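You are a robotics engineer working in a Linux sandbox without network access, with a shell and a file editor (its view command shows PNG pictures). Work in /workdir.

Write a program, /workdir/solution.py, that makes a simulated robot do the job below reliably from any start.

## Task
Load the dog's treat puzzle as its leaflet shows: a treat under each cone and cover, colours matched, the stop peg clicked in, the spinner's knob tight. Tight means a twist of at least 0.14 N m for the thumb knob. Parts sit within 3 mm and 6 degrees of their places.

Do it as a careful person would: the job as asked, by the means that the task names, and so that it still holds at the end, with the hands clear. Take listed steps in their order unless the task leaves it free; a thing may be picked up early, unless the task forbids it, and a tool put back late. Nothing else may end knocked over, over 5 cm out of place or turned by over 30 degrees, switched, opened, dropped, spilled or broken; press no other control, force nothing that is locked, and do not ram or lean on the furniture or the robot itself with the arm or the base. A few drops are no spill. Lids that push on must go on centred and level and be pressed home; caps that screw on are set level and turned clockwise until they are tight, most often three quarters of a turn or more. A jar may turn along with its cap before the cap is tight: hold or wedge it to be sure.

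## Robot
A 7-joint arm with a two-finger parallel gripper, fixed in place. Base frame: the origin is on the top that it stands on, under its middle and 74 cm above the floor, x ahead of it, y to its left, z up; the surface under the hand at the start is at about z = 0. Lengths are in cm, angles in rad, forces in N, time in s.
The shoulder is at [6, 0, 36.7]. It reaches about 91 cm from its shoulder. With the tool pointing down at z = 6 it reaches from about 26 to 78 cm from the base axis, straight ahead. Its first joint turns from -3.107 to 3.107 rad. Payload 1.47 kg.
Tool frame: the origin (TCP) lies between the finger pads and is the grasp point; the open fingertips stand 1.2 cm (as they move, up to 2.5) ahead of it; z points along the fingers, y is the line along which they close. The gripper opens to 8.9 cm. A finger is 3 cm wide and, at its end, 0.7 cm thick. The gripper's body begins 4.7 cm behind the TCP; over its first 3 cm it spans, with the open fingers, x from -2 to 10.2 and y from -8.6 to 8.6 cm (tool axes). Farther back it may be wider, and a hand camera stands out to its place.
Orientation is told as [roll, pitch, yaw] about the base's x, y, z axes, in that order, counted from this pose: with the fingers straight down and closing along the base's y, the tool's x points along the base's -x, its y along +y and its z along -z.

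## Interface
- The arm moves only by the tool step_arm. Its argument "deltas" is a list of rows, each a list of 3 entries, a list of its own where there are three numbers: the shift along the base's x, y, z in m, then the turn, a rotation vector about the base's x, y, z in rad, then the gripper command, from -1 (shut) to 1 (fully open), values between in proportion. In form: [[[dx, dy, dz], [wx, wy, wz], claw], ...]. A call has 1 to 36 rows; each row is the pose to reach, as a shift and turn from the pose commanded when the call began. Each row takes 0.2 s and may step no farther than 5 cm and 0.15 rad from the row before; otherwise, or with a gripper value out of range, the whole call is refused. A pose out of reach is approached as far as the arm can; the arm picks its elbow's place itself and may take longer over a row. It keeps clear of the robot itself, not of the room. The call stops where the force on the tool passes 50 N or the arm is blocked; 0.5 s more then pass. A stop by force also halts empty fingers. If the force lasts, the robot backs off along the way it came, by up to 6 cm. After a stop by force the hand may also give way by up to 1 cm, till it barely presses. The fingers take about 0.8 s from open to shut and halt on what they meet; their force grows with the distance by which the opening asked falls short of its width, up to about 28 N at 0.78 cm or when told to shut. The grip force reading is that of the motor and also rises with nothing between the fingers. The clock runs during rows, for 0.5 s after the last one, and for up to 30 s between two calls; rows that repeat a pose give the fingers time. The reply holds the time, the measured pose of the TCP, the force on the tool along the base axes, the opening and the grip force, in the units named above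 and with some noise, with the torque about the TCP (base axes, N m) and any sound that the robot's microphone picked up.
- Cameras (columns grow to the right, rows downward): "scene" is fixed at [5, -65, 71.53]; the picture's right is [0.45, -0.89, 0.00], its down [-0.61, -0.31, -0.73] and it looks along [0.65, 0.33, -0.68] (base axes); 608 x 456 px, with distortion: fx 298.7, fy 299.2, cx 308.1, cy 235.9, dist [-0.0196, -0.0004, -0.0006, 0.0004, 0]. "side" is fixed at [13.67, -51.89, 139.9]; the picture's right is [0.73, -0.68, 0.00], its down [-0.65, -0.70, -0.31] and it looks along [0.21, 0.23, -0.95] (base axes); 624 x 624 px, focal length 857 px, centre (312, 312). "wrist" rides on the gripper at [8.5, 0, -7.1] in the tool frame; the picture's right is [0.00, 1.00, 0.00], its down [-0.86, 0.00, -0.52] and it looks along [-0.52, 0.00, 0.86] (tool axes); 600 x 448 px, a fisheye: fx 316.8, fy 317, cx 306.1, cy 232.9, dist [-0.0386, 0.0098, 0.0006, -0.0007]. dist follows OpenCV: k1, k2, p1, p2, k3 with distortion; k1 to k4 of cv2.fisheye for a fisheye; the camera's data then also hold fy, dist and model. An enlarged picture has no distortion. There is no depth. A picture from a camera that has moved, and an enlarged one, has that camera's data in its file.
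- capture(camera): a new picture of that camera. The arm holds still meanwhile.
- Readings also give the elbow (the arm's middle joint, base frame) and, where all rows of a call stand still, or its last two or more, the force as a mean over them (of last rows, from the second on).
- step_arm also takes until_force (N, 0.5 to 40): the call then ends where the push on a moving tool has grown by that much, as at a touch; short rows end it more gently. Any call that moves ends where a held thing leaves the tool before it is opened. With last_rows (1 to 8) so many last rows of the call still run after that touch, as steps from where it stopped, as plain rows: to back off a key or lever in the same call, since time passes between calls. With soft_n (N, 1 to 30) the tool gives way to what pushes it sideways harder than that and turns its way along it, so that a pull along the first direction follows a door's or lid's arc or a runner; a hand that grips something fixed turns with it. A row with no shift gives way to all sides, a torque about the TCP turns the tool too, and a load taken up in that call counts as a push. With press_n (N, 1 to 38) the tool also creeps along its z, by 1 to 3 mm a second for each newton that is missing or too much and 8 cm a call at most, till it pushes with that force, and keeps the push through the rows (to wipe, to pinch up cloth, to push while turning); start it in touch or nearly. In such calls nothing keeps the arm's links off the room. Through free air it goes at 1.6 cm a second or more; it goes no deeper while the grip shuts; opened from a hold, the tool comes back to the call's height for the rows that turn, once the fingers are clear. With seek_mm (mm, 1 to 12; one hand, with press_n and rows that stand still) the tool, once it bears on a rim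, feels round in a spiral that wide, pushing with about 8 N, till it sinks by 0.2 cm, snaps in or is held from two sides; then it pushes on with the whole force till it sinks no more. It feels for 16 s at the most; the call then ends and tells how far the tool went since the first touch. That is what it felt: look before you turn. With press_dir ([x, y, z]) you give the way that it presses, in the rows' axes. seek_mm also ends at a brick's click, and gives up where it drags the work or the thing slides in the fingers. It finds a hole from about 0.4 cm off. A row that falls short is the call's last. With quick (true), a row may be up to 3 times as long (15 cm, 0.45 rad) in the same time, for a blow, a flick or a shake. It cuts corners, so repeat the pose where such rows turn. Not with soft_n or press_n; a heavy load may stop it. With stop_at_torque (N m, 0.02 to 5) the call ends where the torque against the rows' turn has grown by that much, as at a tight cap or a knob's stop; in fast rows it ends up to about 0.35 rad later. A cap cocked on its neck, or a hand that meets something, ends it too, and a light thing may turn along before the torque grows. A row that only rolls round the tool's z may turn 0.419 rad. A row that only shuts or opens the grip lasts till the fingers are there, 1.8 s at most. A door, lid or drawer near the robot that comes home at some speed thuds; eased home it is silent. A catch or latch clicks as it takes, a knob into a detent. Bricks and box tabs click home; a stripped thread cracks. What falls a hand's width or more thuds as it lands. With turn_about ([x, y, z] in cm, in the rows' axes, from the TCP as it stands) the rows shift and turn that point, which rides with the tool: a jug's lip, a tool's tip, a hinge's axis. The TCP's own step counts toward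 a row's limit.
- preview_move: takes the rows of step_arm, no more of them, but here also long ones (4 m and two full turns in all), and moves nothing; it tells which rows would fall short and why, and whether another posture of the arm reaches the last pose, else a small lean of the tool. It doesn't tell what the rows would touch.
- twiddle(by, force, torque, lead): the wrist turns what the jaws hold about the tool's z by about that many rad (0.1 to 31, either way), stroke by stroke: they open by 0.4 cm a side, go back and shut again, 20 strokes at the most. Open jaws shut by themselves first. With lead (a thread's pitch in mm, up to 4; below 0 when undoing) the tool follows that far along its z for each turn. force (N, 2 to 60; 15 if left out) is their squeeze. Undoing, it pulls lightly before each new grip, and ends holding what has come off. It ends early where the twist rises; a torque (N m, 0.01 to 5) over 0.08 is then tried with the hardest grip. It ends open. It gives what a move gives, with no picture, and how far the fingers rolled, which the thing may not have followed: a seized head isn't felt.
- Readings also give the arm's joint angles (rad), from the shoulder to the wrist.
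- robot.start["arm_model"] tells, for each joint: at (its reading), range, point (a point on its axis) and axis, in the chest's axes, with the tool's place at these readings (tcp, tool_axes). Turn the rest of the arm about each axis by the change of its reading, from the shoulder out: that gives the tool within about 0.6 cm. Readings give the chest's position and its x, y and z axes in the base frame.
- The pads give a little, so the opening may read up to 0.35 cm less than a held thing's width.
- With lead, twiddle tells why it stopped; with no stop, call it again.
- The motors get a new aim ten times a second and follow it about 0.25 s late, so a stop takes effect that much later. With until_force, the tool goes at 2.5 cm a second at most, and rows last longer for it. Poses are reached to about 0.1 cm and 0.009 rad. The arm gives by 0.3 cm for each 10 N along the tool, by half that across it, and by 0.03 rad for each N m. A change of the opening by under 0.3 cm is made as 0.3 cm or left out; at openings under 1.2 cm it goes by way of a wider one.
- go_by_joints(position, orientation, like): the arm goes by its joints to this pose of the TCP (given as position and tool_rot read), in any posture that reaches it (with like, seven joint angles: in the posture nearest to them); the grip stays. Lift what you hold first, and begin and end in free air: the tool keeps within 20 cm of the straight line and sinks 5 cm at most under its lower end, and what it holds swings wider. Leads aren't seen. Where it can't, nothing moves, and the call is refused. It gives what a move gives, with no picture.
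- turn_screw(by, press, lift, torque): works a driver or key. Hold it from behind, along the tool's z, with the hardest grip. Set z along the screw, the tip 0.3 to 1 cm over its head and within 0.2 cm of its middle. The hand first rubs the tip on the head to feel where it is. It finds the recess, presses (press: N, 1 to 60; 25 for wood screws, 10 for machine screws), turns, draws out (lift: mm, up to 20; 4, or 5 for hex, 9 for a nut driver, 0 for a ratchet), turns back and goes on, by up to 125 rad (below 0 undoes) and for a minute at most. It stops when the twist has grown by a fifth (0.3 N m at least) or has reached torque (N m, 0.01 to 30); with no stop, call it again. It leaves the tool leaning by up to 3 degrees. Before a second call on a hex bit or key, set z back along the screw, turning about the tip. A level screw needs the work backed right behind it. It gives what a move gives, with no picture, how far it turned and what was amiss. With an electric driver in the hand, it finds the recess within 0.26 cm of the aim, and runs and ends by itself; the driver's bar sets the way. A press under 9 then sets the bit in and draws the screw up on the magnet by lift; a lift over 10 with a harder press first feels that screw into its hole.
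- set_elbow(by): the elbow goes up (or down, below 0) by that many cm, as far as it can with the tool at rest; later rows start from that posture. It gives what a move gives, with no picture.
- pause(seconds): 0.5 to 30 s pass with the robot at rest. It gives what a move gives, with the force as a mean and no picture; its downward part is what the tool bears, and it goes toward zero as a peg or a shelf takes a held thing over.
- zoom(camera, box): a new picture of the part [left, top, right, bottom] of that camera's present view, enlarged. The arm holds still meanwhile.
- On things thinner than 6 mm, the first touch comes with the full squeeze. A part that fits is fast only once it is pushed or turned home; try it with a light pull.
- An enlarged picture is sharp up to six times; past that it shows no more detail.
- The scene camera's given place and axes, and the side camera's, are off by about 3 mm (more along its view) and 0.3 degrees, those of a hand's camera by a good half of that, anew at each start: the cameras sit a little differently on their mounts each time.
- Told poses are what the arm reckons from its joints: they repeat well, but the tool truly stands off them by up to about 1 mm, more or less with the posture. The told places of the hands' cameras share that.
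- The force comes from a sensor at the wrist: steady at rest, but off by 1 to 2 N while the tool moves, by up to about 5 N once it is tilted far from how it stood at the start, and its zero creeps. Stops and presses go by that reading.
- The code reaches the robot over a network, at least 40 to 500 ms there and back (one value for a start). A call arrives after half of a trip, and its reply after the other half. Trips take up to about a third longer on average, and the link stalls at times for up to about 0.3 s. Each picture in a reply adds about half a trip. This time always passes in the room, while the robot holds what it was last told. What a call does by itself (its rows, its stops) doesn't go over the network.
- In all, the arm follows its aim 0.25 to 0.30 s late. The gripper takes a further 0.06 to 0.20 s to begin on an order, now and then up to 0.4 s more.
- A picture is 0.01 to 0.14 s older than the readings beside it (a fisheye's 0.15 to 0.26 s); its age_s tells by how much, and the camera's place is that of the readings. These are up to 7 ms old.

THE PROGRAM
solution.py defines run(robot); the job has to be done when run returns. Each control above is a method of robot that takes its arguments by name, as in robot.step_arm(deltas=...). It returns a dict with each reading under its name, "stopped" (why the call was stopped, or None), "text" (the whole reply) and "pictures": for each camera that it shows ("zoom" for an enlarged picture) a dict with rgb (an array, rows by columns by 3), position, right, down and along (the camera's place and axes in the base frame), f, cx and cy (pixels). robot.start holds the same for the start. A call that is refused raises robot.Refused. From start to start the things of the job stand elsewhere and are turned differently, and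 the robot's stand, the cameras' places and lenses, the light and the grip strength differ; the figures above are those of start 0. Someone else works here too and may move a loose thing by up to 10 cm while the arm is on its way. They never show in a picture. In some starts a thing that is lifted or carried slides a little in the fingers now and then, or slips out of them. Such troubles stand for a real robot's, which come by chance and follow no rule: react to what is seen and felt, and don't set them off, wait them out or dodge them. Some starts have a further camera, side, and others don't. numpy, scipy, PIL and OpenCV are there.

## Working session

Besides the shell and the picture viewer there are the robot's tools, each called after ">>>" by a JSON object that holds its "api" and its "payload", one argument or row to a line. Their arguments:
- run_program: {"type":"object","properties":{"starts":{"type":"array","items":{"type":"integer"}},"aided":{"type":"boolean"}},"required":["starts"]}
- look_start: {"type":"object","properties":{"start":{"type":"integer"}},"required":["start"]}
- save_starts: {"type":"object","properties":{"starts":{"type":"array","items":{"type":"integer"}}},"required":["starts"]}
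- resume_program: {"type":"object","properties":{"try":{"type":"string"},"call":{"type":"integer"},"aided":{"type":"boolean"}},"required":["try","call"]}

Start 0 reads:
time: 0.0
position: [37.0, 12.8, 29.02]
tool_rot: [-0.002, 0.0, -0.002]
contact_force: [0.0, 0.0, 0.0]
moment: [0.0, 0.0, 0.0]
finger_gap: 8.9
grasp_force: 0.1
joint angles: [1.169, -0.557, -0.714, 2.541, -0.405, 1.077, -2.405]
elbow: [4.41, -12.51, 63.69]
chest position: [0.01, -0.01, 36.69]
chest axes: [[1.0, -0.0002, 0.0], [0.0002, 1.0, 0.0], [0.0, 0.0, 1.0]]
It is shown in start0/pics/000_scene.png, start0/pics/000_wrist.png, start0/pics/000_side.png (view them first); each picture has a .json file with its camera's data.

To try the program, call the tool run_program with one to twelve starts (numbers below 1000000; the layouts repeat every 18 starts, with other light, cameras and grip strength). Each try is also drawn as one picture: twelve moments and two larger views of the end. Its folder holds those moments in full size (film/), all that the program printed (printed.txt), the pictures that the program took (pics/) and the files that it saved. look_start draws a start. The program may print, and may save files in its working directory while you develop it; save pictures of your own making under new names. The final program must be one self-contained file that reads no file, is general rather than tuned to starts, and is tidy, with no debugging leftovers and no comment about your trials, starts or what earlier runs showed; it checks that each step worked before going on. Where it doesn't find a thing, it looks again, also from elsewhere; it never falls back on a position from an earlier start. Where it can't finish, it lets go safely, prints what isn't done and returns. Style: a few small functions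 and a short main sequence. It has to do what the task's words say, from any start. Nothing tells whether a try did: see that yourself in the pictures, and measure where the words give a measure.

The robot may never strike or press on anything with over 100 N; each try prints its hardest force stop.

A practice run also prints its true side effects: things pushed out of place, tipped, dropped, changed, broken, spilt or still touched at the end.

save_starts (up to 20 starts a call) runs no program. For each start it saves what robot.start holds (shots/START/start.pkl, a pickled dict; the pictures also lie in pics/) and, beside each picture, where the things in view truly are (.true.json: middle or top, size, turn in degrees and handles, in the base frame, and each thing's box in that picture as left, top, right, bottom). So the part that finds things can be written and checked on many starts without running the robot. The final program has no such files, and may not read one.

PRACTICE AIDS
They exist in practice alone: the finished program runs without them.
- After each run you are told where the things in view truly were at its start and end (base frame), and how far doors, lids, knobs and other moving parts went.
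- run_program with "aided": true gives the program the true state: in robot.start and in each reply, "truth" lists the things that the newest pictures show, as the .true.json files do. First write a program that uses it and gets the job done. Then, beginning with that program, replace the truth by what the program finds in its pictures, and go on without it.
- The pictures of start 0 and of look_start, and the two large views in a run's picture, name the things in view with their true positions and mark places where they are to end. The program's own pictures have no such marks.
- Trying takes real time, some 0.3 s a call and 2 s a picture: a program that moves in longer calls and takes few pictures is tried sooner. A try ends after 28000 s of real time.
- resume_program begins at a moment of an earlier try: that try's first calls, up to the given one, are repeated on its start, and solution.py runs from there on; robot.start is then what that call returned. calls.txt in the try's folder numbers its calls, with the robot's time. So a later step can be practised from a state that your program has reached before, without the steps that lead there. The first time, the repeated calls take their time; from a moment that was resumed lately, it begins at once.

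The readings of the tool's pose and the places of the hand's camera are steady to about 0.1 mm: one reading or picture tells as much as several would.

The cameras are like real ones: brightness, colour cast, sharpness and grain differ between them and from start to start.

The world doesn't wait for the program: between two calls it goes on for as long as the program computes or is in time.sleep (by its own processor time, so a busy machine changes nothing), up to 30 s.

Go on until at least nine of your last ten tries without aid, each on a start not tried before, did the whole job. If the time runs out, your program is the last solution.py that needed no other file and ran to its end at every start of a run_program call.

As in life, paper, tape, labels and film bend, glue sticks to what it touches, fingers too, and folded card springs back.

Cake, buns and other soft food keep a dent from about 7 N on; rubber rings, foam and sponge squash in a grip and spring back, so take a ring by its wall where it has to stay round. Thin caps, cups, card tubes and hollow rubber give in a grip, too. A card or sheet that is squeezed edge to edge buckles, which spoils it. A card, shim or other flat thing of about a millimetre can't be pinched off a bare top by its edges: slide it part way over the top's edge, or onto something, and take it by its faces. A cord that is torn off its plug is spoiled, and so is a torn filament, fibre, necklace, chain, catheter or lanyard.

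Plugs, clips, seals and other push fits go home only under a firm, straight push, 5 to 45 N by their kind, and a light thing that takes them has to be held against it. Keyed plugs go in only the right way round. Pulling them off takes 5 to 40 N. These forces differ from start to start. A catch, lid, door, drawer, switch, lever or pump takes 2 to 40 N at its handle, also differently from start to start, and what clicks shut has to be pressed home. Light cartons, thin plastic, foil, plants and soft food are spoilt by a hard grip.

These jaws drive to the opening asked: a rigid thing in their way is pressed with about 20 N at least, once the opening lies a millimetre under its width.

```bash
cd /workdir; ls -laR . | head -50; cat start0/pics/*.json; nproc; free -g; python3 -c "import cv2, numpy, scipy; print(cv2.__version__, numpy.__version__, scipy.__version__)"; pip list 2>/dev/null
```

```text
.:
total 16
drwxr-xr-x  4 agent agent 4096 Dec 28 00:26 .
drwxr-xr-x 22 root  root  4096 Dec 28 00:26 ..
drwxr-xr-x  2 agent agent 4096 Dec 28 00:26 pics
drwxr-xr-x  3 agent agent 4096 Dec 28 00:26 start0

./pics:
total 8
drwxr-xr-x 2 agent agent 4096 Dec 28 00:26 .
drwxr-xr-x 4 agent agent 4096 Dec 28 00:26 ..

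./start0:
total 12
drwxr-xr-x 3 agent agent 4096 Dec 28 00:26 .
drwxr-xr-x 4 agent agent 4096 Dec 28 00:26 ..
drwxr-xr-x 2 agent agent 4096 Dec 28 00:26 pics

./start0/pics:
total 1276
drwxr-xr-x 2 agent agent   4096 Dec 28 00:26 .
drwxr-xr-x 3 agent agent   4096 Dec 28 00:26 ..
-rw-r--r-- 1 agent agent    273 Jan  1  1970 000_scene.json
-rw-r--r-- 1 agent agent 394372 Jan  1  1970 000_scene.png
-rw-r--r-- 1 agent agent    195 Jan  1  1970 000_side.json
-rw-r--r-- 1 agent agent 536832 Jan  1  1970 000_side.png
-rw-r--r-- 1 agent agent    269 Jan  1  1970 000_wrist.json
-rw-r--r-- 1 agent agent 347763 Jan  1  1970 000_wrist.png
{"position": [5.0, -65.0, 71.53], "right": [0.4529, -0.8916, 0.0], "down": [-0.6061, -0.3079, -0.7334], "along": [0.6539, 0.3321, -0.6798], "f": 298.7, "cx": 308.1, "cy": 235.9, "fy": 299.2, "dist": [-0.0196, -0.0004, -0.0006, 0.0004, 0], "model": "radial", "age_s": 0.115}{"position": [13.67, -51.89, 139.9], "right": [0.7311, -0.6823, 0.0], "down": [-0.6489, -0.6953, -0.309], "along": [0.2108, 0.2259, -0.9511], "f": 857.2, "cx": 312.0, "cy": 312.0, "age_s": 0.103}{"position": [28.48, 12.85, 36.06], "right": [0.0011, 1.0, -0.0015], "down": [0.8559, -0.0001, 0.517], "along": [0.517, -0.0018, -0.8559], "f": 316.8, "cx": 306.1, "cy": 232.9, "fy": 317.0, "dist": [-0.0386, 0.0098, 0.0006, -0.0007], "model": "fisheye", "age_s": 0.217}2
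               total        used        free      shared  buff/cache   available
Mem:               3           0           3           0           0           3
Swap:              0           0           0
4.12.0 2.3.5 1.16.1
```

View /workdir/start0/pics/000_scene.png

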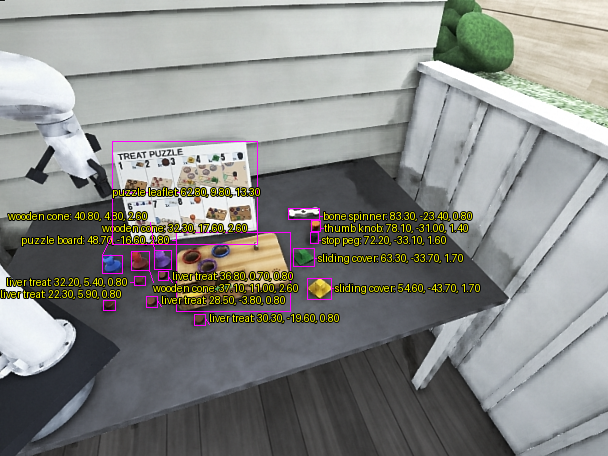

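View /workdir/start0/pics/000_wrist.png

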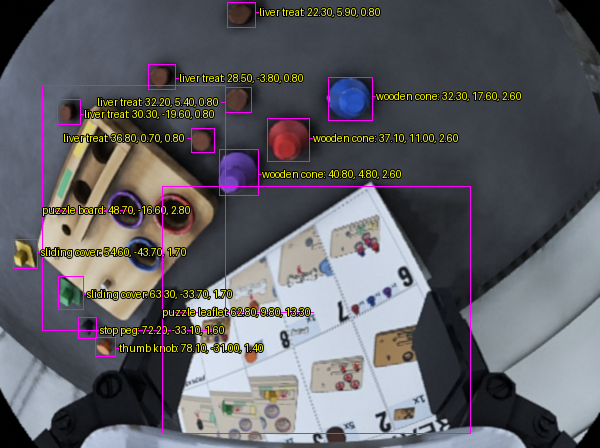

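View /workdir/start0/pics/000_side.png

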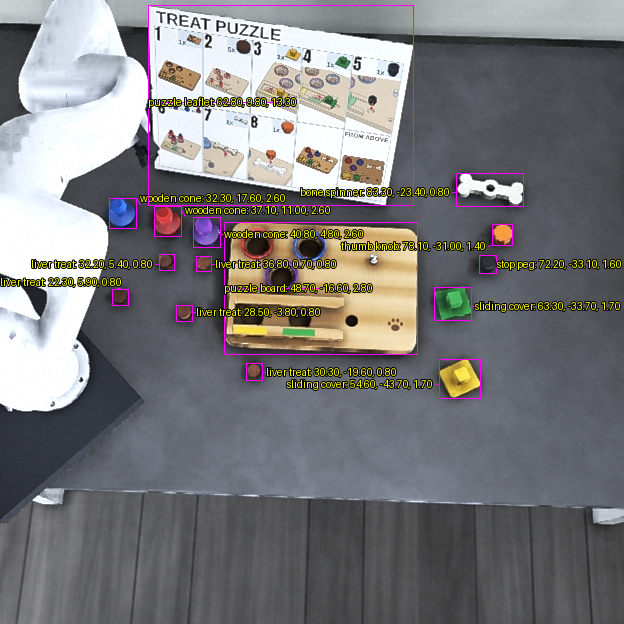

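>>> {"api": "save_starts", "payload": {
  "starts": [0,1,2,3,4,5,6,7,8,9,10,11,12,13,14,15,16,17]
}}

```text
shots/0: start.pkl, pics/000_scene.true.json, pics/000_wrist.true.json, pics/000_side.true.json
shots/1: start.pkl, pics/000_scene.true.json, pics/000_wrist.true.json, pics/000_side.true.json
shots/2: start.pkl, pics/000_scene.true.json, pics/000_wrist.true.json, pics/000_side.true.json
shots/3: start.pkl, pics/000_scene.true.json, pics/000_wrist.true.json, pics/000_side.true.json
shots/4: start.pkl, pics/000_scene.true.json, pics/000_wrist.true.json, pics/000_side.true.json
shots/5: start.pkl, pics/000_scene.true.json, pics/000_wrist.true.json, pics/000_side.true.json
shots/6: start.pkl, pics/000_scene.true.json, pics/000_wrist.true.json, pics/000_side.true.json
shots/7: start.pkl, pics/000_scene.true.json, pics/000_wrist.true.json, pics/000_side.true.json
shots/8: start.pkl, pics/000_scene.true.json, pics/000_wrist.true.json, pics/000_side.true.json
shots/9: start.pkl, pics/000_scene.true.json, pics/000_wrist.true.json, pics/000_side.true.json
shots/10: start.pkl, pics/000_scene.true.json, pics/000_wrist.true.json, pics/000_side.true.json
shots/11: start.pkl, pics/000_scene.true.json, pics/000_wrist.true.json, pics/000_side.true.json
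shots/12: start.pkl, pics/000_scene.true.json, pics/000_wrist.true.json, pics/000_side.true.json
shots/13: start.pkl, pics/000_scene.true.json, pics/000_wrist.true.json, pics/000_side.true.json
shots/14: start.pkl, pics/000_scene.true.json, pics/000_wrist.true.json, pics/000_side.true.json
shots/15: start.pkl, pics/000_scene.true.json, pics/000_wrist.true.json, pics/000_side.true.json
shots/16: start.pkl, pics/000_scene.true.json, pics/000_wrist.true.json, pics/000_side.true.json
shots/17: start.pkl, pics/000_scene.true.json, pics/000_wrist.true.json, pics/000_side.true.json
```

```bash
cd /workdir; ls -R shots | head -40; cat shots/0/pics/*side.true.json
```

```text
shots:
0
1
10
11
12
13
14
15
16
17
2
3
4
5
6
7
8
9

shots/0:
pics
start.pkl

shots/0/pics:
000_scene.json
000_scene.png
000_scene.true.json
000_side.json
000_side.png
000_side.true.json
000_wrist.json
000_wrist.png
000_wrist.true.json

shots/1:
pics
start.pkl

shots/1/pics:
{"time_s": 0.0, "things": [{"name": "puzzle board", "centre": [48.7, -16.6, 2.8], "size": [32.0, 22.0, 5.6], "yaw": -46.0, "tilt": 0, "foot_top_z": [0.0, 5.6], "box": [224, 222, 417, 354]}, {"name": "liver treat", "centre": [30.3, -19.6, 0.8], "size": [2.5, 2.5, 1.6], "yaw": -22.0, "tilt": 0, "foot_top_z": [0.0, 1.6], "box": [246, 363, 262, 380]}, {"name": "liver treat", "centre": [28.5, -3.8, 0.8], "size": [2.5, 2.5, 1.6], "yaw": -25.0, "tilt": 0, "foot_top_z": [0.0, 1.6], "box": [176, 305, 192, 321]}, {"name": "liver treat", "centre": [22.3, 5.9, 0.8], "size": [2.5, 2.5, 1.6], "yaw": 1.0, "tilt": 0, "foot_top_z": [0.0, 1.6], "box": [112, 289, 128, 305]}, {"name": "liver treat", "centre": [36.8, 0.7, 0.8], "size": [2.5, 2.5, 1.6], "yaw": 63.0, "tilt": 0, "foot_top_z": [0.0, 1.6], "box": [196, 256, 211, 271]}, {"name": "liver treat", "centre":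 [32.2, 5.4, 0.8], "size": [2.5, 2.5, 1.6], "yaw": 131.0, "tilt": 0, "foot_top_z": [0.0, 1.6], "box": [159, 254, 174, 270]}, {"name": "wooden cone", "centre": [37.1, 11.0, 2.6], "size": [4.6, 4.6, 5.2], "yaw": -55.0, "tilt": 0, "foot_top_z": [0.0, 5.2], "box": [154, 206, 181, 236]}, {"name": "wooden cone", "centre": [32.3, 17.6, 2.6], "size": [4.6, 4.6, 5.2], "yaw": -78.0, "tilt": 0, "foot_top_z": [0.0, 5.2], "box": [109, 198, 136, 228]}, {"name": "wooden cone", "centre": [40.8, 4.8, 2.6], "size": [4.6, 4.6, 5.2], "yaw": -50.0, "tilt": 0, "foot_top_z": [0.0, 5.2], "box": [193, 217, 220, 247]}, {"name": "sliding cover", "centre": [54.6, -43.7, 1.7], "size": [5.4, 5.0, 3.4], "yaw": -18.0, "tilt": 0, "foot_top_z": [0.0, 3.4], "box": [439, 359, 480, 398]}, {"name": "sliding cover", "centre": [63.3, -33.7, 1.7], "size": [5.4, 5.0, 3.4], "yaw": -31.0, "tilt": 0, "foot_top_z": [0.0, 3.4], "box": [434, 287, 471, 320]}, {"name": "bone spinner", "centre": [83.3, -23.4, 0.8], "size": [11.5, 4.2, 1.6], "yaw": -54.0, "tilt": 0, "foot_top_z": [0.0, 1.6], "box": [456, 173, 523, 206]}, {"name": "stop peg", "centre": [72.2, -33.1, 1.6], "size": [2.7, 2.7, 3.2], "yaw": -61.0, "tilt": 0, "foot_top_z": [0.0, 3.2], "box": [479, 255, 496, 273]}, {"name": "thumb knob", "centre": [78.1, -31.0, 1.4], "size": [3.3, 3.3, 2.8], "yaw": -77.0, "tilt": 0, "foot_top_z": [0.0, 2.8], "box": [492, 224, 512, 245]}, {"name": "puzzle leaflet", "centre": [62.8, 9.8, 13.3], "size": [42.0, 19.3, 26.5], "yaw": -53.0, "tilt": 0, "foot_top_z": [0.0, 26.5], "box": [148, 5, 413, 205]}]}
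```

```bash
cd /workdir; python3 -c "
import pickle, numpy as np
s=pickle.load(open('shots/0/start.pkl','rb'))
for k,v in s.items():
    if k=='pictures':
        for c,p in v.items(): print(c,{a:(b.shape if hasattr(b,'shape') and a=='rgb' else b) for a,b in p.items()})
    else: print(k,repr(v))
"
for i in $(seq 0 17); do ls shots/$i/pics | grep png | tr '\n' ' '; echo; done
```

```text
stopped None
text 'time: 0.0\nposition: [37.0, 12.8, 29.02]\ntool_rot: [-0.002, 0.0, -0.002]\ncontact_force: [0.0, 0.0, 0.0]\nmoment: [0.0, 0.0, 0.0]\nfinger_gap: 8.9\ngrasp_force: 0.1\njoint angles: [1.169, -0.557, -0.714, 2.541, -0.405, 1.077, -2.405]\nelbow: [4.41, -12.51, 63.69]\nchest position: [0.01, -0.01, 36.69]\nchest axes: [[1.0, -0.0002, 0.0], [0.0002, 1.0, 0.0], [0.0, 0.0, 1.0]]'
time 0.0
position [37.0, 12.8, 29.02]
tool_rot [-0.002, 0.0, -0.002]
contact_force [0.0, 0.0, 0.0]
moment [0.0, 0.0, 0.0]
finger_gap 8.9
grasp_force 0.1
joint angles [1.169, -0.557, -0.714, 2.541, -0.405, 1.077, -2.405]
elbow [4.41, -12.51, 63.69]
chest position [0.01, -0.01, 36.69]
chest axes [[1.0, -0.0002, 0.0], [0.0002, 1.0, 0.0], [0.0, 0.0, 1.0]]
scene {'position': array([  5.  , -65.  ,  71.53]), 'right': array([ 0.4529, -0.8916,  0.    ]), 'down': array([-0.6061, -0.3079, -0.7334]), 'along': array([ 0.6539,  0.3321, -0.6798]), 'f': 298.7, 'cx': 308.1, 'cy': 235.9, 'fy': 299.2, 'dist': array([-0.0196, -0.0004, -0.0006,  0.0004,  0.    ]), 'model': 'radial', 'age_s': 0.115, 'rgb': (456, 608, 3)}
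wrist {'position': array([28.48, 12.85, 36.06]), 'right': array([ 0.0011,  1.    , -0.0015]), 'down': array([ 8.559e-01, -1.000e-04,  5.170e-01]), 'along': array([ 0.517 , -0.0018, -0.8559]), 'f': 316.8, 'cx': 306.1, 'cy': 232.9, 'fy': 317.0, 'dist': array([-0.0386,  0.0098,  0.0006, -0.0007]), 'model': 'fisheye', 'age_s': 0.217, 'rgb': (448, 600, 3)}
side {'position': array([ 13.67, -51.89, 139.9 ]), 'right': array([ 0.7311, -0.6823,  0.    ]), 'down': array([-0.6489, -0.6953, -0.309 ]), 'along': array([ 0.2108,  0.2259, -0.9511]), 'f': 857.2, 'cx': 312.0, 'cy': 312.0, 'age_s': 0.103, 'rgb': (624, 624, 3)}
arm_model {'at': [1.16885, -0.55606, -0.71419, 2.54068, -0.40509, 1.07634, -2.40576], 'range': [[-3.05433, 3.05433], [-2.02458, 2.05949], [-3.05433, 3.05433], [-0.05236, 3.15905], [-3.05433, 3.05433], [-1.65806, 3.10669], [-3.05433, 3.05433]], 'point': [[6.0, 0.0, 0.0], [6.0, 0.0, 0.0], [-0.05, -14.23, 24.89], [4.43, -12.48, 26.98], [31.35, 7.73, 16.98], [31.35, 7.73, 16.98], [37.0, 12.81, 7.28]], 'axis': [[0.0, 0.0, 1.0], [-0.9203, 0.3913, 0.0], [-0.2065, -0.4858, 0.8493], [-0.4777, 0.8076, 0.3457], [0.6531, 0.5897, -0.475], [-0.6706, 0.7418, -0.0011], [0.0004, -0.0012, -1.0]], 'slides': [False, False, False, False, False, False, False], 'tcp': [37.0, 12.8, -7.7], 'tool_axes': [[-1.0, 0.0008, -0.0004], [0.0008, 1.0, -0.0012], [0.0004, -0.0012, -1.0]]}
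000_scene.png 000_side.png 000_wrist.png 
000_scene.png 000_side.png 000_wrist.png 
000_scene.png 000_side.png 000_wrist.png 
000_scene.png 000_side.png 000_wrist.png 
000_scene.png 000_side.png 000_wrist.png 
000_scene.png 000_side.png 000_wrist.png 
000_scene.png 000_side.png 000_wrist.png 
000_scene.png 000_side.png 000_wrist.png 
000_scene.png 000_side.png 000_wrist.png 
000_scene.png 000_side.png 000_wrist.png 
000_scene.png 000_side.png 000_wrist.png 
000_scene.png 000_side.png 000_wrist.png 
000_scene.png 000_side.png 000_wrist.png 
000_scene.png 000_side.png 000_wrist.png 
000_scene.png 000_side.png 000_wrist.png 
000_scene.png 000_side.png 000_wrist.png 
000_scene.png 000_side.png 000_wrist.png 
000_scene.png 000_side.png 000_wrist.png 
```

```bash
cd /workdir; python3 -c "
from PIL import Image
for cam,(w,h) in (('scene',(608,456)),('wrist',(600,448))):
  for k in range(2):
    M=Image.new('RGB',(w*3,h*3))
    for i in range(9):
        M.paste(Image.open(f'shots/{i+9*k}/pics/000_{cam}.png').resize((w,h)),(i%3*w,i//3*h))
    M.save(f'/tmp/m_{cam}{k}.png')
"
python3 -c "
import json
for i in range(18):
    print('---',i, [ (c, json.load(open(f'/workdir/shots/{i}/pics/000_{c}.json'))['position']) for c in ('scene','wrist')])
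    d={}
    for c in ('scene','side','wrist'):
        try: t=json.load(open(f'/workdir/shots/{i}/pics/000_{c}.true.json'))
        except: continue
        for x in t['things']: d[(x['name'],tuple(x['centre']))]=x
    for k in sorted(d): print('  ',k, d[k]['size'], d[k]['yaw'], d[k]['tilt'], {a:b for a,b in d[k].items() if a not in ('name','centre','size','yaw','tilt','foot_top_z','box')})
" | head -120
```

```text
--- 0 [('scene', [5.0, -65.0, 71.53]), ('wrist', [28.48, 12.85, 36.06])]
   ('bone spinner', (83.3, -23.4, 0.8)) [11.5, 4.2, 1.6] -54.0 0 {}
   ('liver treat', (22.3, 5.9, 0.8)) [2.5, 2.5, 1.6] 1.0 0 {}
   ('liver treat', (28.5, -3.8, 0.8)) [2.5, 2.5, 1.6] -25.0 0 {}
   ('liver treat', (30.3, -19.6, 0.8)) [2.5, 2.5, 1.6] -22.0 0 {}
   ('liver treat', (32.2, 5.4, 0.8)) [2.5, 2.5, 1.6] 131.0 0 {}
   ('liver treat', (36.8, 0.7, 0.8)) [2.5, 2.5, 1.6] 63.0 0 {}
   ('puzzle board', (48.7, -16.6, 2.8)) [32.0, 22.0, 5.6] -46.0 0 {}
   ('puzzle leaflet', (62.8, 9.8, 13.3)) [42.0, 19.3, 26.5] -53.0 0 {}
   ('sliding cover', (54.6, -43.7, 1.7)) [5.4, 5.0, 3.4] -18.0 0 {}
   ('sliding cover', (63.3, -33.7, 1.7)) [5.4, 5.0, 3.4] -31.0 0 {}
   ('stop peg', (72.2, -33.1, 1.6)) [2.7, 2.7, 3.2] -61.0 0 {}
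   ('thumb knob', (78.1, -31.0, 1.4)) [3.3, 3.3, 2.8] -77.0 0 {}
   ('wooden cone', (32.3, 17.6, 2.6)) [4.6, 4.6, 5.2] -78.0 0 {}
   ('wooden cone', (37.1, 11.0, 2.6)) [4.6, 4.6, 5.2] -55.0 0 {}
   ('wooden cone', (40.8, 4.8, 2.6)) [4.6, 4.6, 5.2] -50.0 0 {}
--- 1 [('scene', [40.0, -65.0, 55.53]), ('wrist', [1.78, -48.47, 38.1])]
   ('bone spinner', (31.2, -68.0, 0.8)) [11.5, 4.2, 1.6] -74.0 0 {}
   ('liver treat', (3.1, -30.0, 0.8)) [2.5, 2.5, 1.6] -83.0 0 {}
   ('liver treat', (7.5, -19.2, 0.8)) [2.5, 2.5, 1.6] -70.0 0 {}
   ('liver treat', (14.1, -20.3, 0.8)) [2.5, 2.5, 1.6] 31.0 0 {}
   ('liver treat', (20.7, -4.5, 0.8)) [2.5, 2.5, 1.6] -6.0 0 {}
   ('liver treat', (22.5, -18.7, 0.8)) [2.5, 2.5, 1.6] 35.0 0 {}
   ('puzzle board', (21.6, -42.6, 2.8)) [32.0, 22.0, 5.6] -97.0 0 {}
   ('sliding cover', (2.8, -62.1, 1.7)) [5.4, 5.0, 3.4] -98.0 0 {}
   ('sliding cover', (5.7, -77.4, 1.7)) [5.4, 5.0, 3.4] -103.0 0 {}
   ('stop peg', (24.1, -68.1, 1.6)) [2.7, 2.7, 3.2] -75.0 0 {}
   ('thumb knob', (15.8, -75.8, 1.4)) [3.3, 3.3, 2.8] -108.0 0 {}
   ('wooden cone', (26.5, -7.8, 2.6)) [4.6, 4.6, 5.2] -106.0 0 {}
   ('wooden cone', (31.3, -19.4, 2.6)) [4.6, 4.6, 5.2] -64.0 0 {}
   ('wooden cone', (39.1, -15.5, 2.6)) [4.6, 4.6, 5.2] -104.0 0 {}
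--- 2 [('scene', [22.0, 50.0, 71.53]), ('wrist', [38.7, 25.03, 31.66])]
   ('bone spinner', (75.7, 34.5, 0.8)) [11.5, 4.2, 1.6] -1.0 0 {}
   ('liver treat', (15.3, 22.4, 0.8)) [2.5, 2.5, 1.6] 95.0 0 {}
   ('liver treat', (15.9, 28.0, 0.8)) [2.5, 2.5, 1.6] 149.0 0 {}
   ('liver treat', (21.9, 18.3, 0.8)) [2.5, 2.5, 1.6] 57.0 0 {}
   ('liver treat', (26.8, 26.6, 0.8)) [2.5, 2.5, 1.6] 109.0 0 {}
   ('liver treat', (26.9, 17.3, 0.8)) [2.5, 2.5, 1.6] 11.0 0 {}
   ('puzzle board', (48.4, 21.4, 2.8)) [32.0, 22.0, 5.6] 11.0 0 {}
   ('puzzle leaflet', (53.9, 51.7, 13.3)) [42.0, 19.3, 26.5] -8.0 0 {}
   ('sliding cover', (71.0, 18.2, 1.7)) [5.4, 5.0, 3.4] 11.0 0 {}
   ('sliding cover', (82.7, 10.5, 1.7)) [5.4, 5.0, 3.4] -23.0 0 {}
   ('stop peg', (71.2, 25.2, 1.6)) [2.7, 2.7, 3.2] 1.0 0 {}
   ('thumb knob', (76.4, 27.6, 1.4)) [3.3, 3.3, 2.8] 13.0 0 {}
   ('wooden cone', (7.8, 33.8, 2.6)) [4.6, 4.6, 5.2] -14.0 0 {}
   ('wooden cone', (16.8, 37.9, 2.6)) [4.6, 4.6, 5.2] 11.0 0 {}
   ('wooden cone', (24.7, 34.0, 2.6)) [4.6, 4.6, 5.2] -16.0 0 {}
--- 3 [('scene', [22.0, -50.0, 55.53]), ('wrist', [36.89, -9.45, 37.01])]
   ('bone spinner', (81.6, -27.1, 0.8)) [11.5, 4.2, 1.6] -28.0 0 {}
   ('liver treat', (24.4, -16.1, 0.8)) [2.5, 2.5, 1.6] 13.0 0 {}
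   ('liver treat', (25.4, -4.3, 0.8)) [2.5, 2.5, 1.6] -26.0 0 {}
   ('liver treat', (27.8, -11.0, 0.8)) [2.5, 2.5, 1.6] 40.0 0 {}
   ('liver treat', (29.9, -19.1, 0.8)) [2.5, 2.5, 1.6] -34.0 0 {}
   ('liver treat', (34.9, -5.6, 0.8)) [2.5, 2.5, 1.6] 90.0 0 {}
   ('puzzle board', (52.9, -16.3, 2.8)) [32.0, 22.0, 5.6] -42.0 0 {}
   ('puzzle leaflet', (80.8, -4.0, 13.3)) [42.0, 19.3, 26.5] -44.0 0 {}
   ('sliding cover', (57.9, -45.8, 1.7)) [5.4, 5.0, 3.4] -81.0 0 {}
   ('sliding cover', (64.5, -37.1, 1.7)) [5.4, 5.0, 3.4] -66.0 0 {}
   ('stop peg', (70.1, -27.2, 1.6)) [2.7, 2.7, 3.2] -15.0 0 {}
   ('thumb knob', (70.6, -43.4, 1.4)) [3.3, 3.3, 2.8] -82.0 0 {}
   ('wooden cone', (32.9, 14.1, 2.6)) [4.6, 4.6, 5.2] -45.0 0 {}
   ('wooden cone', (35.6, 21.1, 2.6)) [4.6, 4.6, 5.2] -30.0 0 {}
   ('wooden cone', (43.2, 9.5, 2.6)) [4.6, 4.6, 5.2] -43.0 0 {}
--- 4 [('scene', [5.0, -65.0, 55.53]), ('wrist', [36.18, 11.99, 39.44])]
   ('bone spinner', (80.4, -29.5, 0.8)) [11.5, 4.2, 1.6] -50.0 0 {}
   ('liver treat', (25.4, -6.2, 0.8)) [2.5, 2.5, 1.6] -9.0 0 {}
   ('liver treat', (28.9, 12.0, 0.8)) [2.5, 2.5, 1.6] 15.0 0 {}
   ('liver treat', (29.5, -13.3, 0.8)) [2.5, 2.5, 1.6] -58.0 0 {}
   ('liver treat', (32.0, -6.0, 0.8)) [2.5, 2.5, 1.6] 58.0 0 {}
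   ('liver treat', (34.4, 1.0, 0.8)) [2.5, 2.5, 1.6] 103.0 0 {}
   ('puzzle board', (56.2, -12.6, 2.8)) [32.0, 22.0, 5.6] -53.0 0 {}
   ('puzzle leaflet', (76.8, 4.0, 13.3)) [42.0, 19.3, 26.5] -50.0 0 {}
   ('sliding cover', (58.7, -42.0, 1.7)) [5.4, 5.0, 3.4] -56.0 0 {}
   ('sliding cover', (69.6, -44.1, 1.7)) [5.4, 5.0, 3.4] -9.0 0 {}
   ('stop peg', (69.9, -30.3, 1.6)) [2.7, 2.7, 3.2] -32.0 0 {}
   ('thumb knob', (64.5, -37.1, 1.4)) [3.3, 3.3, 2.8] -40.0 0 {}
   ('wooden cone', (32.1, 19.3, 2.6)) [4.6, 4.6, 5.2] -41.0 0 {}
   ('wooden cone', (37.3, 10.5, 2.6)) [4.6, 4.6, 5.2] -34.0 0 {}
   ('wooden cone', (43.2, 5.3, 2.6)) [4.6, 4.6, 5.2] -54.0 0 {}
--- 5 [('scene', [22.0, 50.0, 55.52]), ('wrist', [36.78, -9.66, 37.64])]
   ('bone spinner', (38.0, -20.2, 0.8)) [11.5, 4.2, 1.6] -103.0 0 {}
   ('liver treat', (49.4, 41.9, 0.8)) [2.5, 2.5, 1.6] -110.0 0 {}
   ('liver treat', (54.6, 35.7, 0.8)) [2.5, 2.5, 1.6] -149.0 0 {}
   ('liver treat', (59.3, 32.2, 0.8)) [2.5, 2.5, 1.6] 7.0 0 {}
   ('liver treat', (59.5, 46.0, 0.8)) [2.5, 2.5, 1.6] -51.0 0 {}
   ('liver treat', (64.8, 34.4, 0.8)) [2.5, 2.5, 1.6] 7.0 0 {}
   ('puzzle board', (44.3, 14.8, 2.8)) [32.0, 22.0, 5.6] -144.0 0 {}
   ('puzzle leaflet', (72.7, -4.8, 13.3)) [42.0, 19.3, 26.5] -119.0 0 {}
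   ('sliding cover', (18.9, -10.1, 1.7)) [5.4, 5.0, 3.4] -145.0 0 {}
   ('sliding cover', (19.8, 6.5, 1.7)) [5.4, 5.0, 3.4] -137.0 0 {}
   ('stop peg', (24.9, -0.1, 1.6)) [2.7, 2.7, 3.2] -109.0 0 {}
   ('thumb knob', (34.6, -10.9, 1.4)) [3.3, 3.3, 2.8] -149.0 0 {}
   ('wooden cone', (68.9, 24.6, 2.6)) [4.6, 4.6, 5.2] -152.0 0 {}
   ('wooden cone', (76.9, 28.5, 2.6)) [4.6, 4.6, 5.2] -136.0 0 {}
   ('wooden cone', (79.0, 36.7, 2.6)) [4.6, 4.6, 5.2] -165.0 0 {}
--- 6 [('scene', [5.0, -50.0, 71.53]), ('wrist', [29.15, 13.1, 35.75])]
   ('bone spinner', (78.2, -28.4, 0.8)) [11.5, 4.2, 1.6] -46.0 0 {}
   ('liver treat', (24.7, 1.4, 0.8)) [2.5, 2.5, 1.6] 64.0 0 {}
   ('liver treat', (27.3, -14.3, 0.8)) [2.5, 2.5, 1.6] -11.0 0 {}
   ('liver treat', (30.6, -7.9, 0.8)) [2.5, 2.5, 1.6] 147.0 0 {}
   ('liver treat', (34.7, -16.8, 0.8)) [2.5, 2.5, 1.6] 82.0 0 {}
   ('liver treat', (37.9, 6.2, 0.8)) [2.5, 2.5, 1.6] 15.0 0 {}
   ('puzzle board', (56.9, -13.2, 2.8)) [32.0, 22.0, 5.6] -41.0 0 {}
   ('puzzle leaflet', (73.5, 7.8, 13.3)) [42.0, 19.3, 26.5] -44.0 0 {}
   ('sliding cover', (64.8, -35.8, 1.7)) [5.4, 5.0, 3.4] -36.0 0 {}
   ('sliding cover', (64.9, -47.3, 1.7)) [5.4, 5.0, 3.4] -41.0 0 {}
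   ('stop peg', (69.7, -32.2, 1.6)) [2.7, 2.7, 3.2] -44.0 0 {}
   ('thumb knob', (72.4, -44.8, 1.4)) [3.3, 3.3, 2.8] -72.0 0 {}
   ('wooden cone', (32.5, 14.8, 2.6)) [4.6, 4.6, 5.2] -84.0 0 {}
   ('wooden cone', (43.2, 12.4, 2.6)) [4.6, 4.6, 5.2] -52.0 0 {}
   ('wooden cone', (44.7, 4.2, 2.6)) [4.6, 4.6, 5.2] -53.0 0 {}
--- 7 [('scene', [5.0, 50.0, 55.52]), ('wrist', [33.97, -26.36, 42.35])]
   ('bone spinner', (78.8, -29.1, 0.8)) [11.5, 4.2, 1.6] -20.0 0 {}
   ('liver treat', (25.6, -1.3, 0.8)) [2.5, 2.5, 1.6] 142.0 0 {}
   ('liver treat', (27.1, -11.4, 0.8)) [2.5, 2.5, 1.6] 9.0 0 {}
   ('liver treat', (28.0, 11.4, 0.8)) [2.5, 2.5, 1.6] 30.0 0 {}
   ('liver treat', (33.2, -6.5, 0.8)) [2.5, 2.5, 1.6] -56.0 0 {}
   ('liver treat', (34.7, -0.6, 0.8)) [2.5, 2.5, 1.6] 88.0 0 {}
   ('puzzle board', (49.3, -19.5, 2.8)) [32.0, 22.0, 5.6] -53.0 0 {}
   ('sliding cover', (59.4, -40.7, 1.7)) [5.4, 5.0, 3.4] -41.0 0 {}Traceback (most recent call last):
  File "<string>", line 10, in <module>
    for k in sorted(d): print('  ',k, d[k]['size'], d[k]['yaw'], d[k]['tilt'], {a:b for a,b in d[k].items() if a not in ('name','centre','size','yaw','tilt','foot_top_z','box')})
                        ~~~~~^^^^^^^^^^^^^^^^^^^^^^^^^^^^^^^^^^^^^^^^^^^^^^^^^^^^^^^^^^^^^^^^^^^^^^^^^^^^^^^^^^^^^^^^^^^^^^^^^^^^^^^^^^^^^^^^^^^^^^^^^^^^^^^^^^^^^^^^^^^^^^^^^^^^^
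BrokenPipeError: [Errno 32] Broken pipe
```

View /tmp/m_scene0.png

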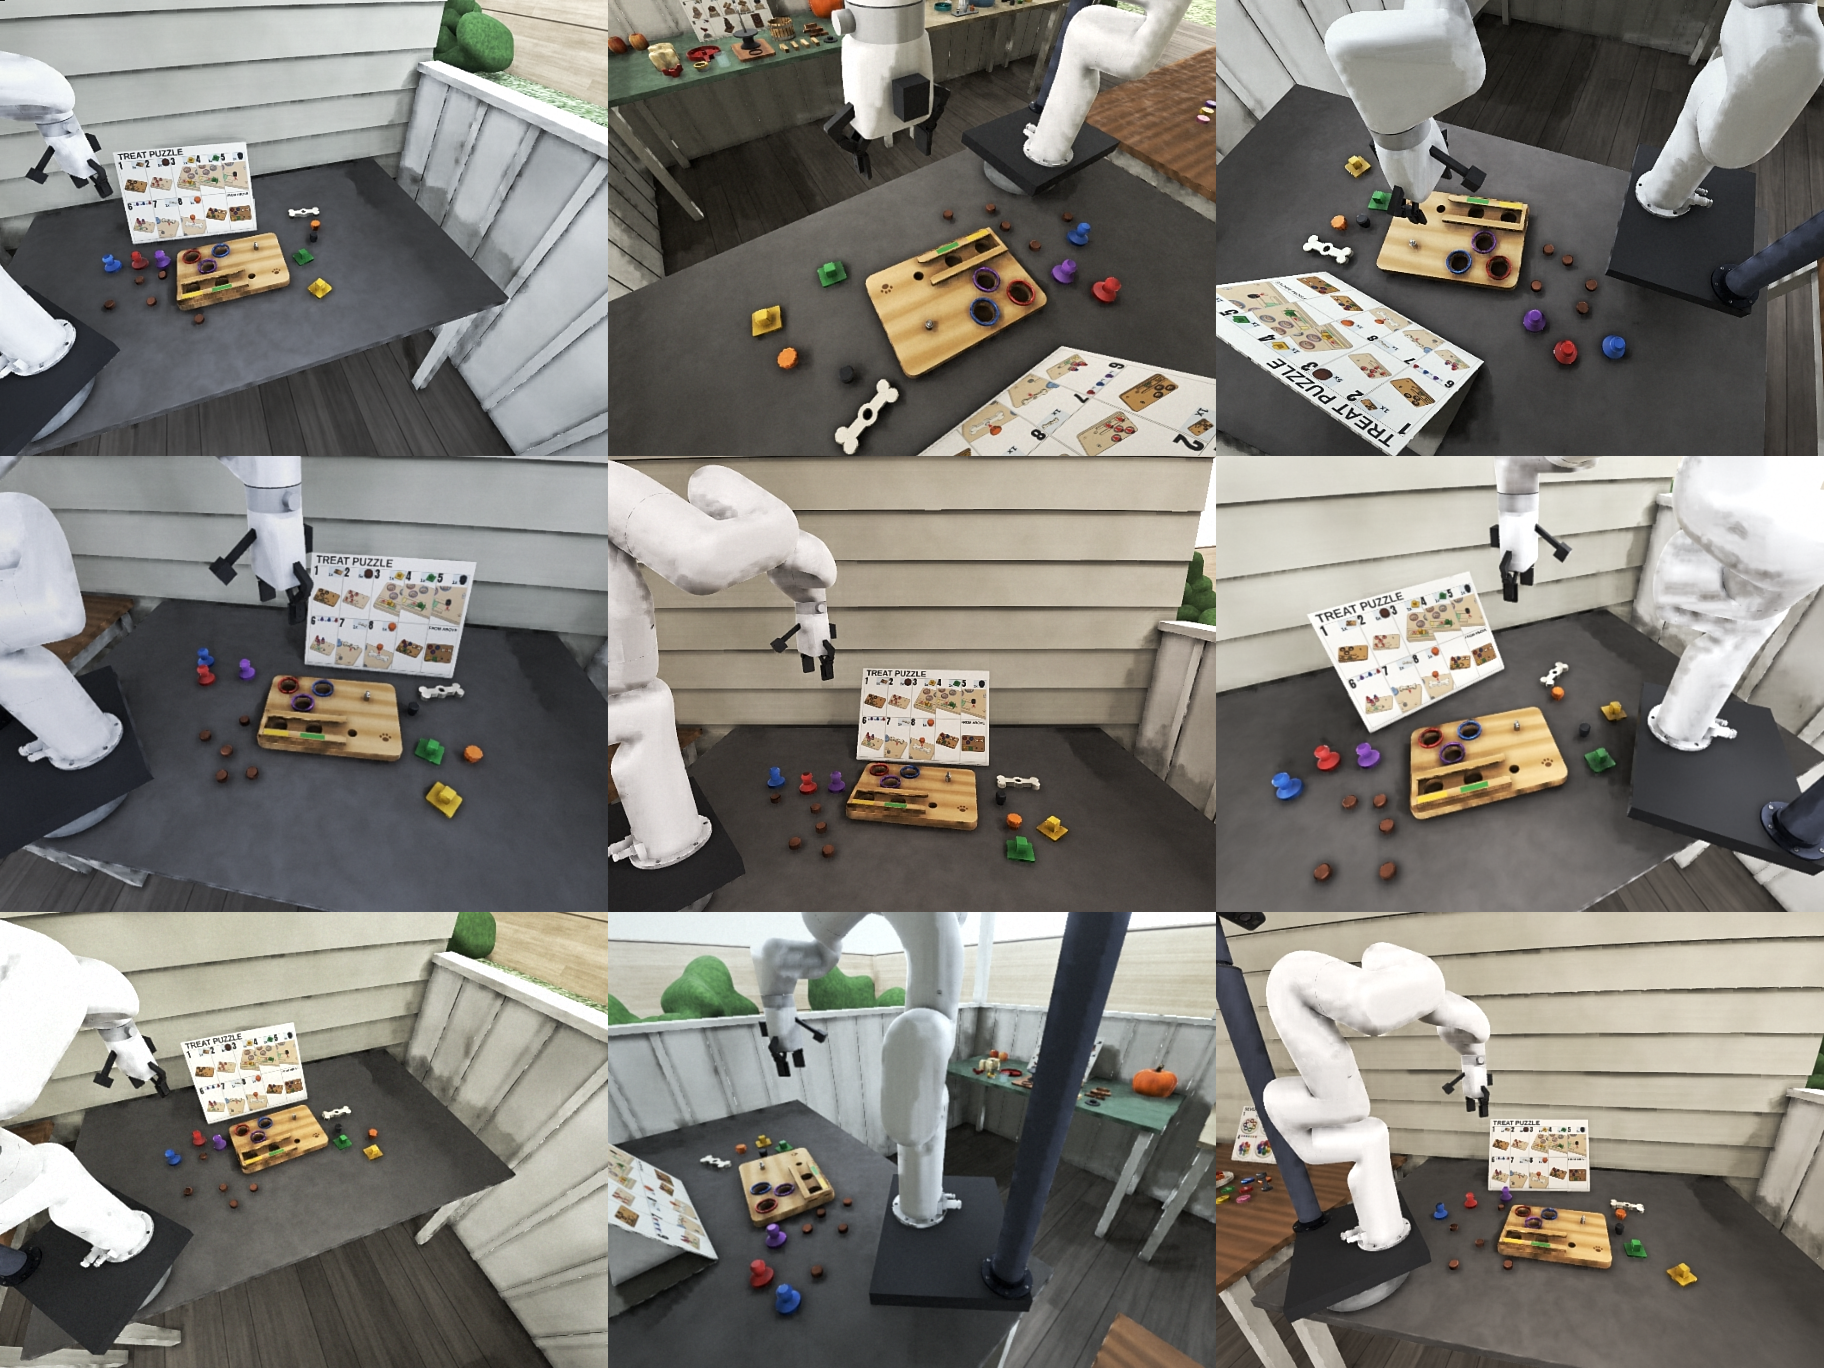

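View /tmp/m_scene1.png

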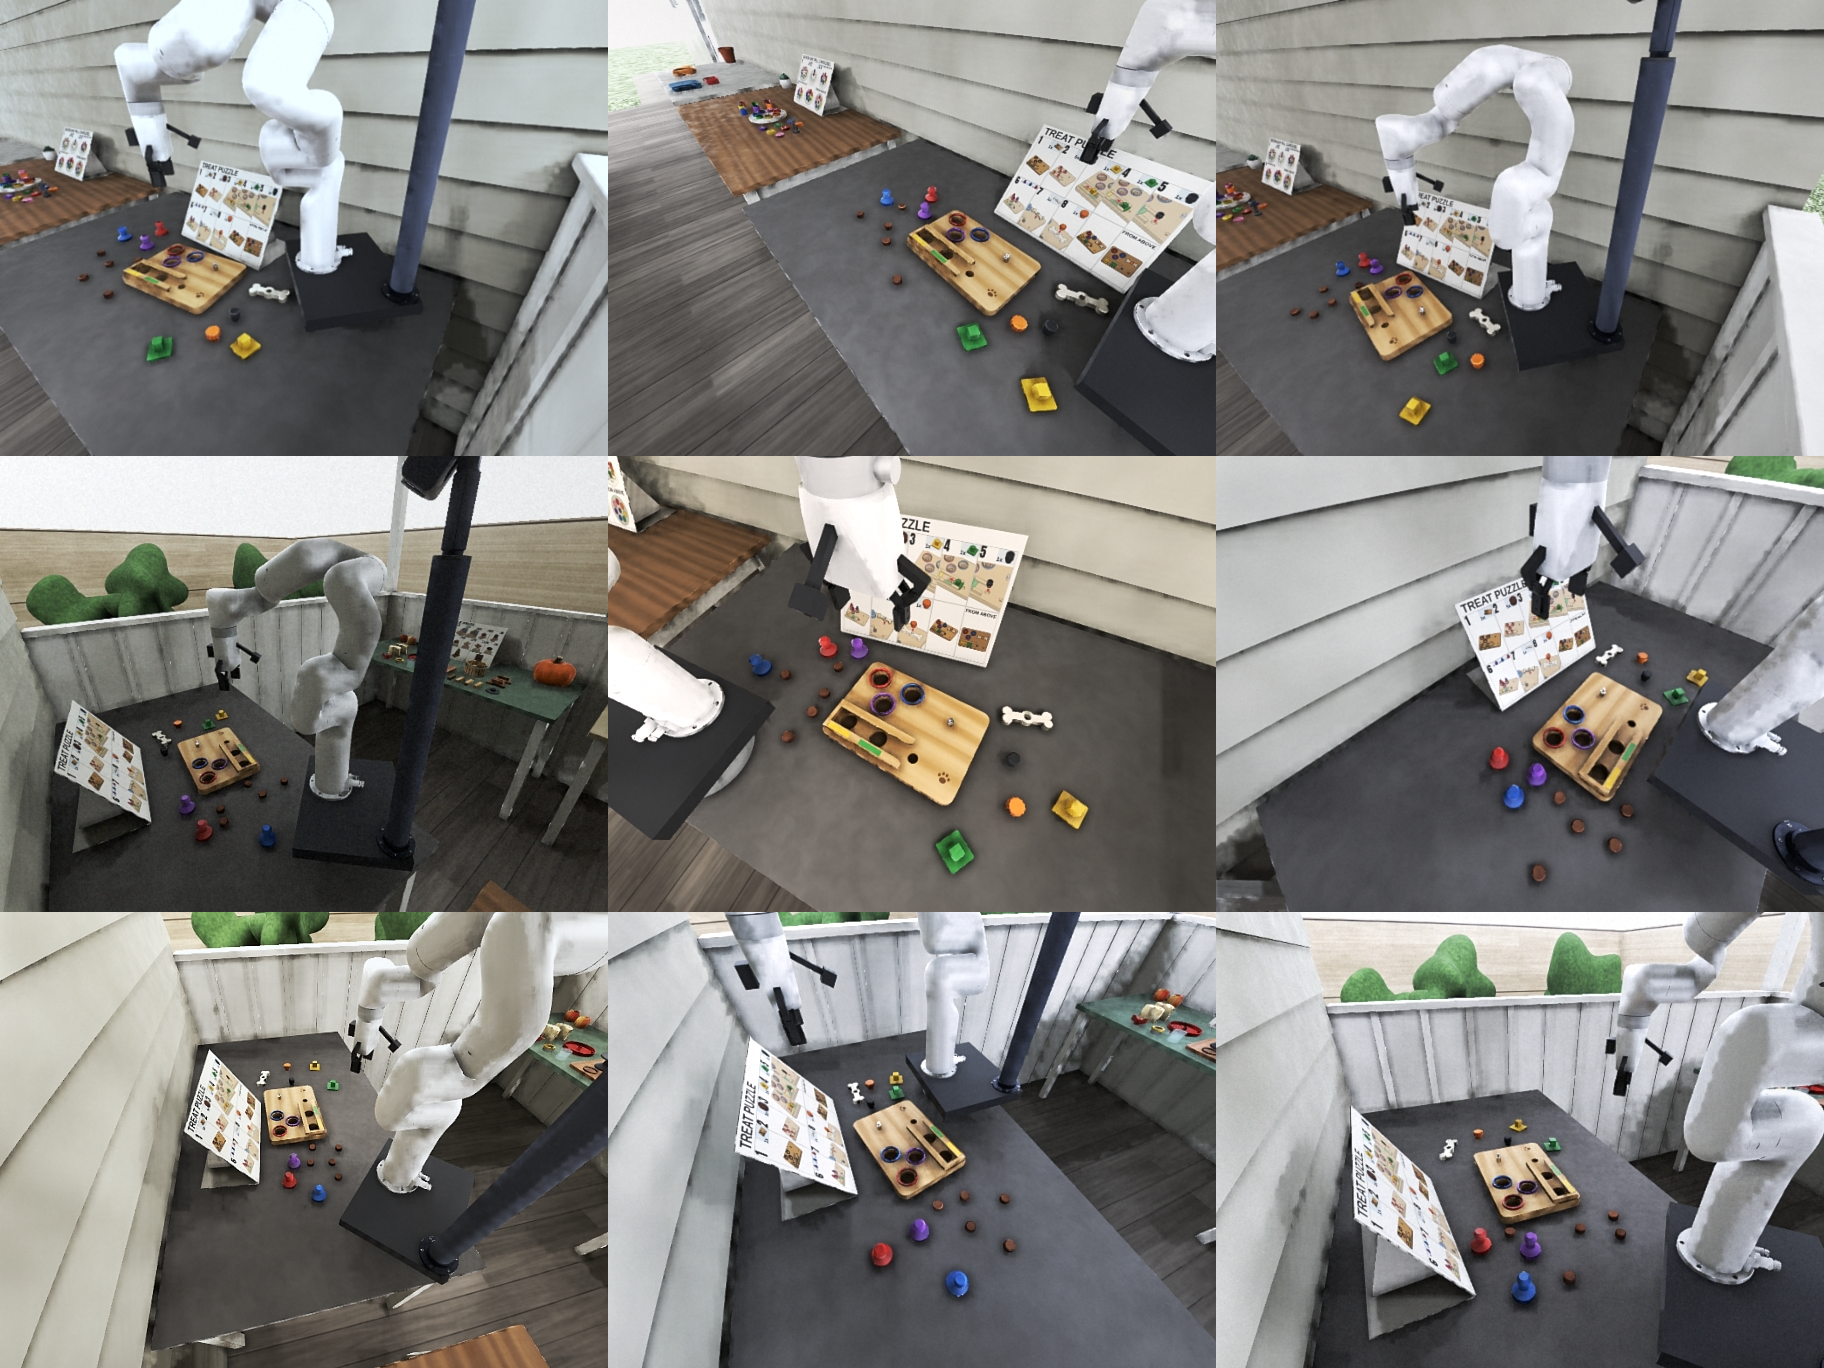

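```bash
cd /workdir; cat > solution.py <<'EOF'
import numpy as np
from PIL import Image
def run(robot):
    print(robot.start.keys())
    print(robot.start.get('truth'))
    def z(cam, box, name):
        r = robot.zoom(camera=cam, box=box)
        p = r['pictures']['zoom']
        print(name, r['text'], {k:(v.shape if k=='rgb' else v) for k,v in p.items()})
        Image.fromarray(p['rgb']).save(name+'.png')
    z('side',[148,5,278,135],'l1')
    z('side',[240,15,340,115],'l2')
    z('side',[315,25,415,125],'l3')
    z('side',[148,95,258,205],'l4')
    z('side',[230,100,340,210],'l5')
    z('side',[300,110,404,214],'l6')
    z('side',[218,190,422,394],'b1')
    z('side',[425,165,545,285],'p1')
    z('side',[400,280,520,400],'p2')
    z('side',[105,190,225,310],'p3')
    z('scene',[170,220,300,320],'b2')
    z('scene',[265,200,365,300],'p4')
    z('scene',[90,240,190,315],'p5')
EOF
```

```text
(no output)
```

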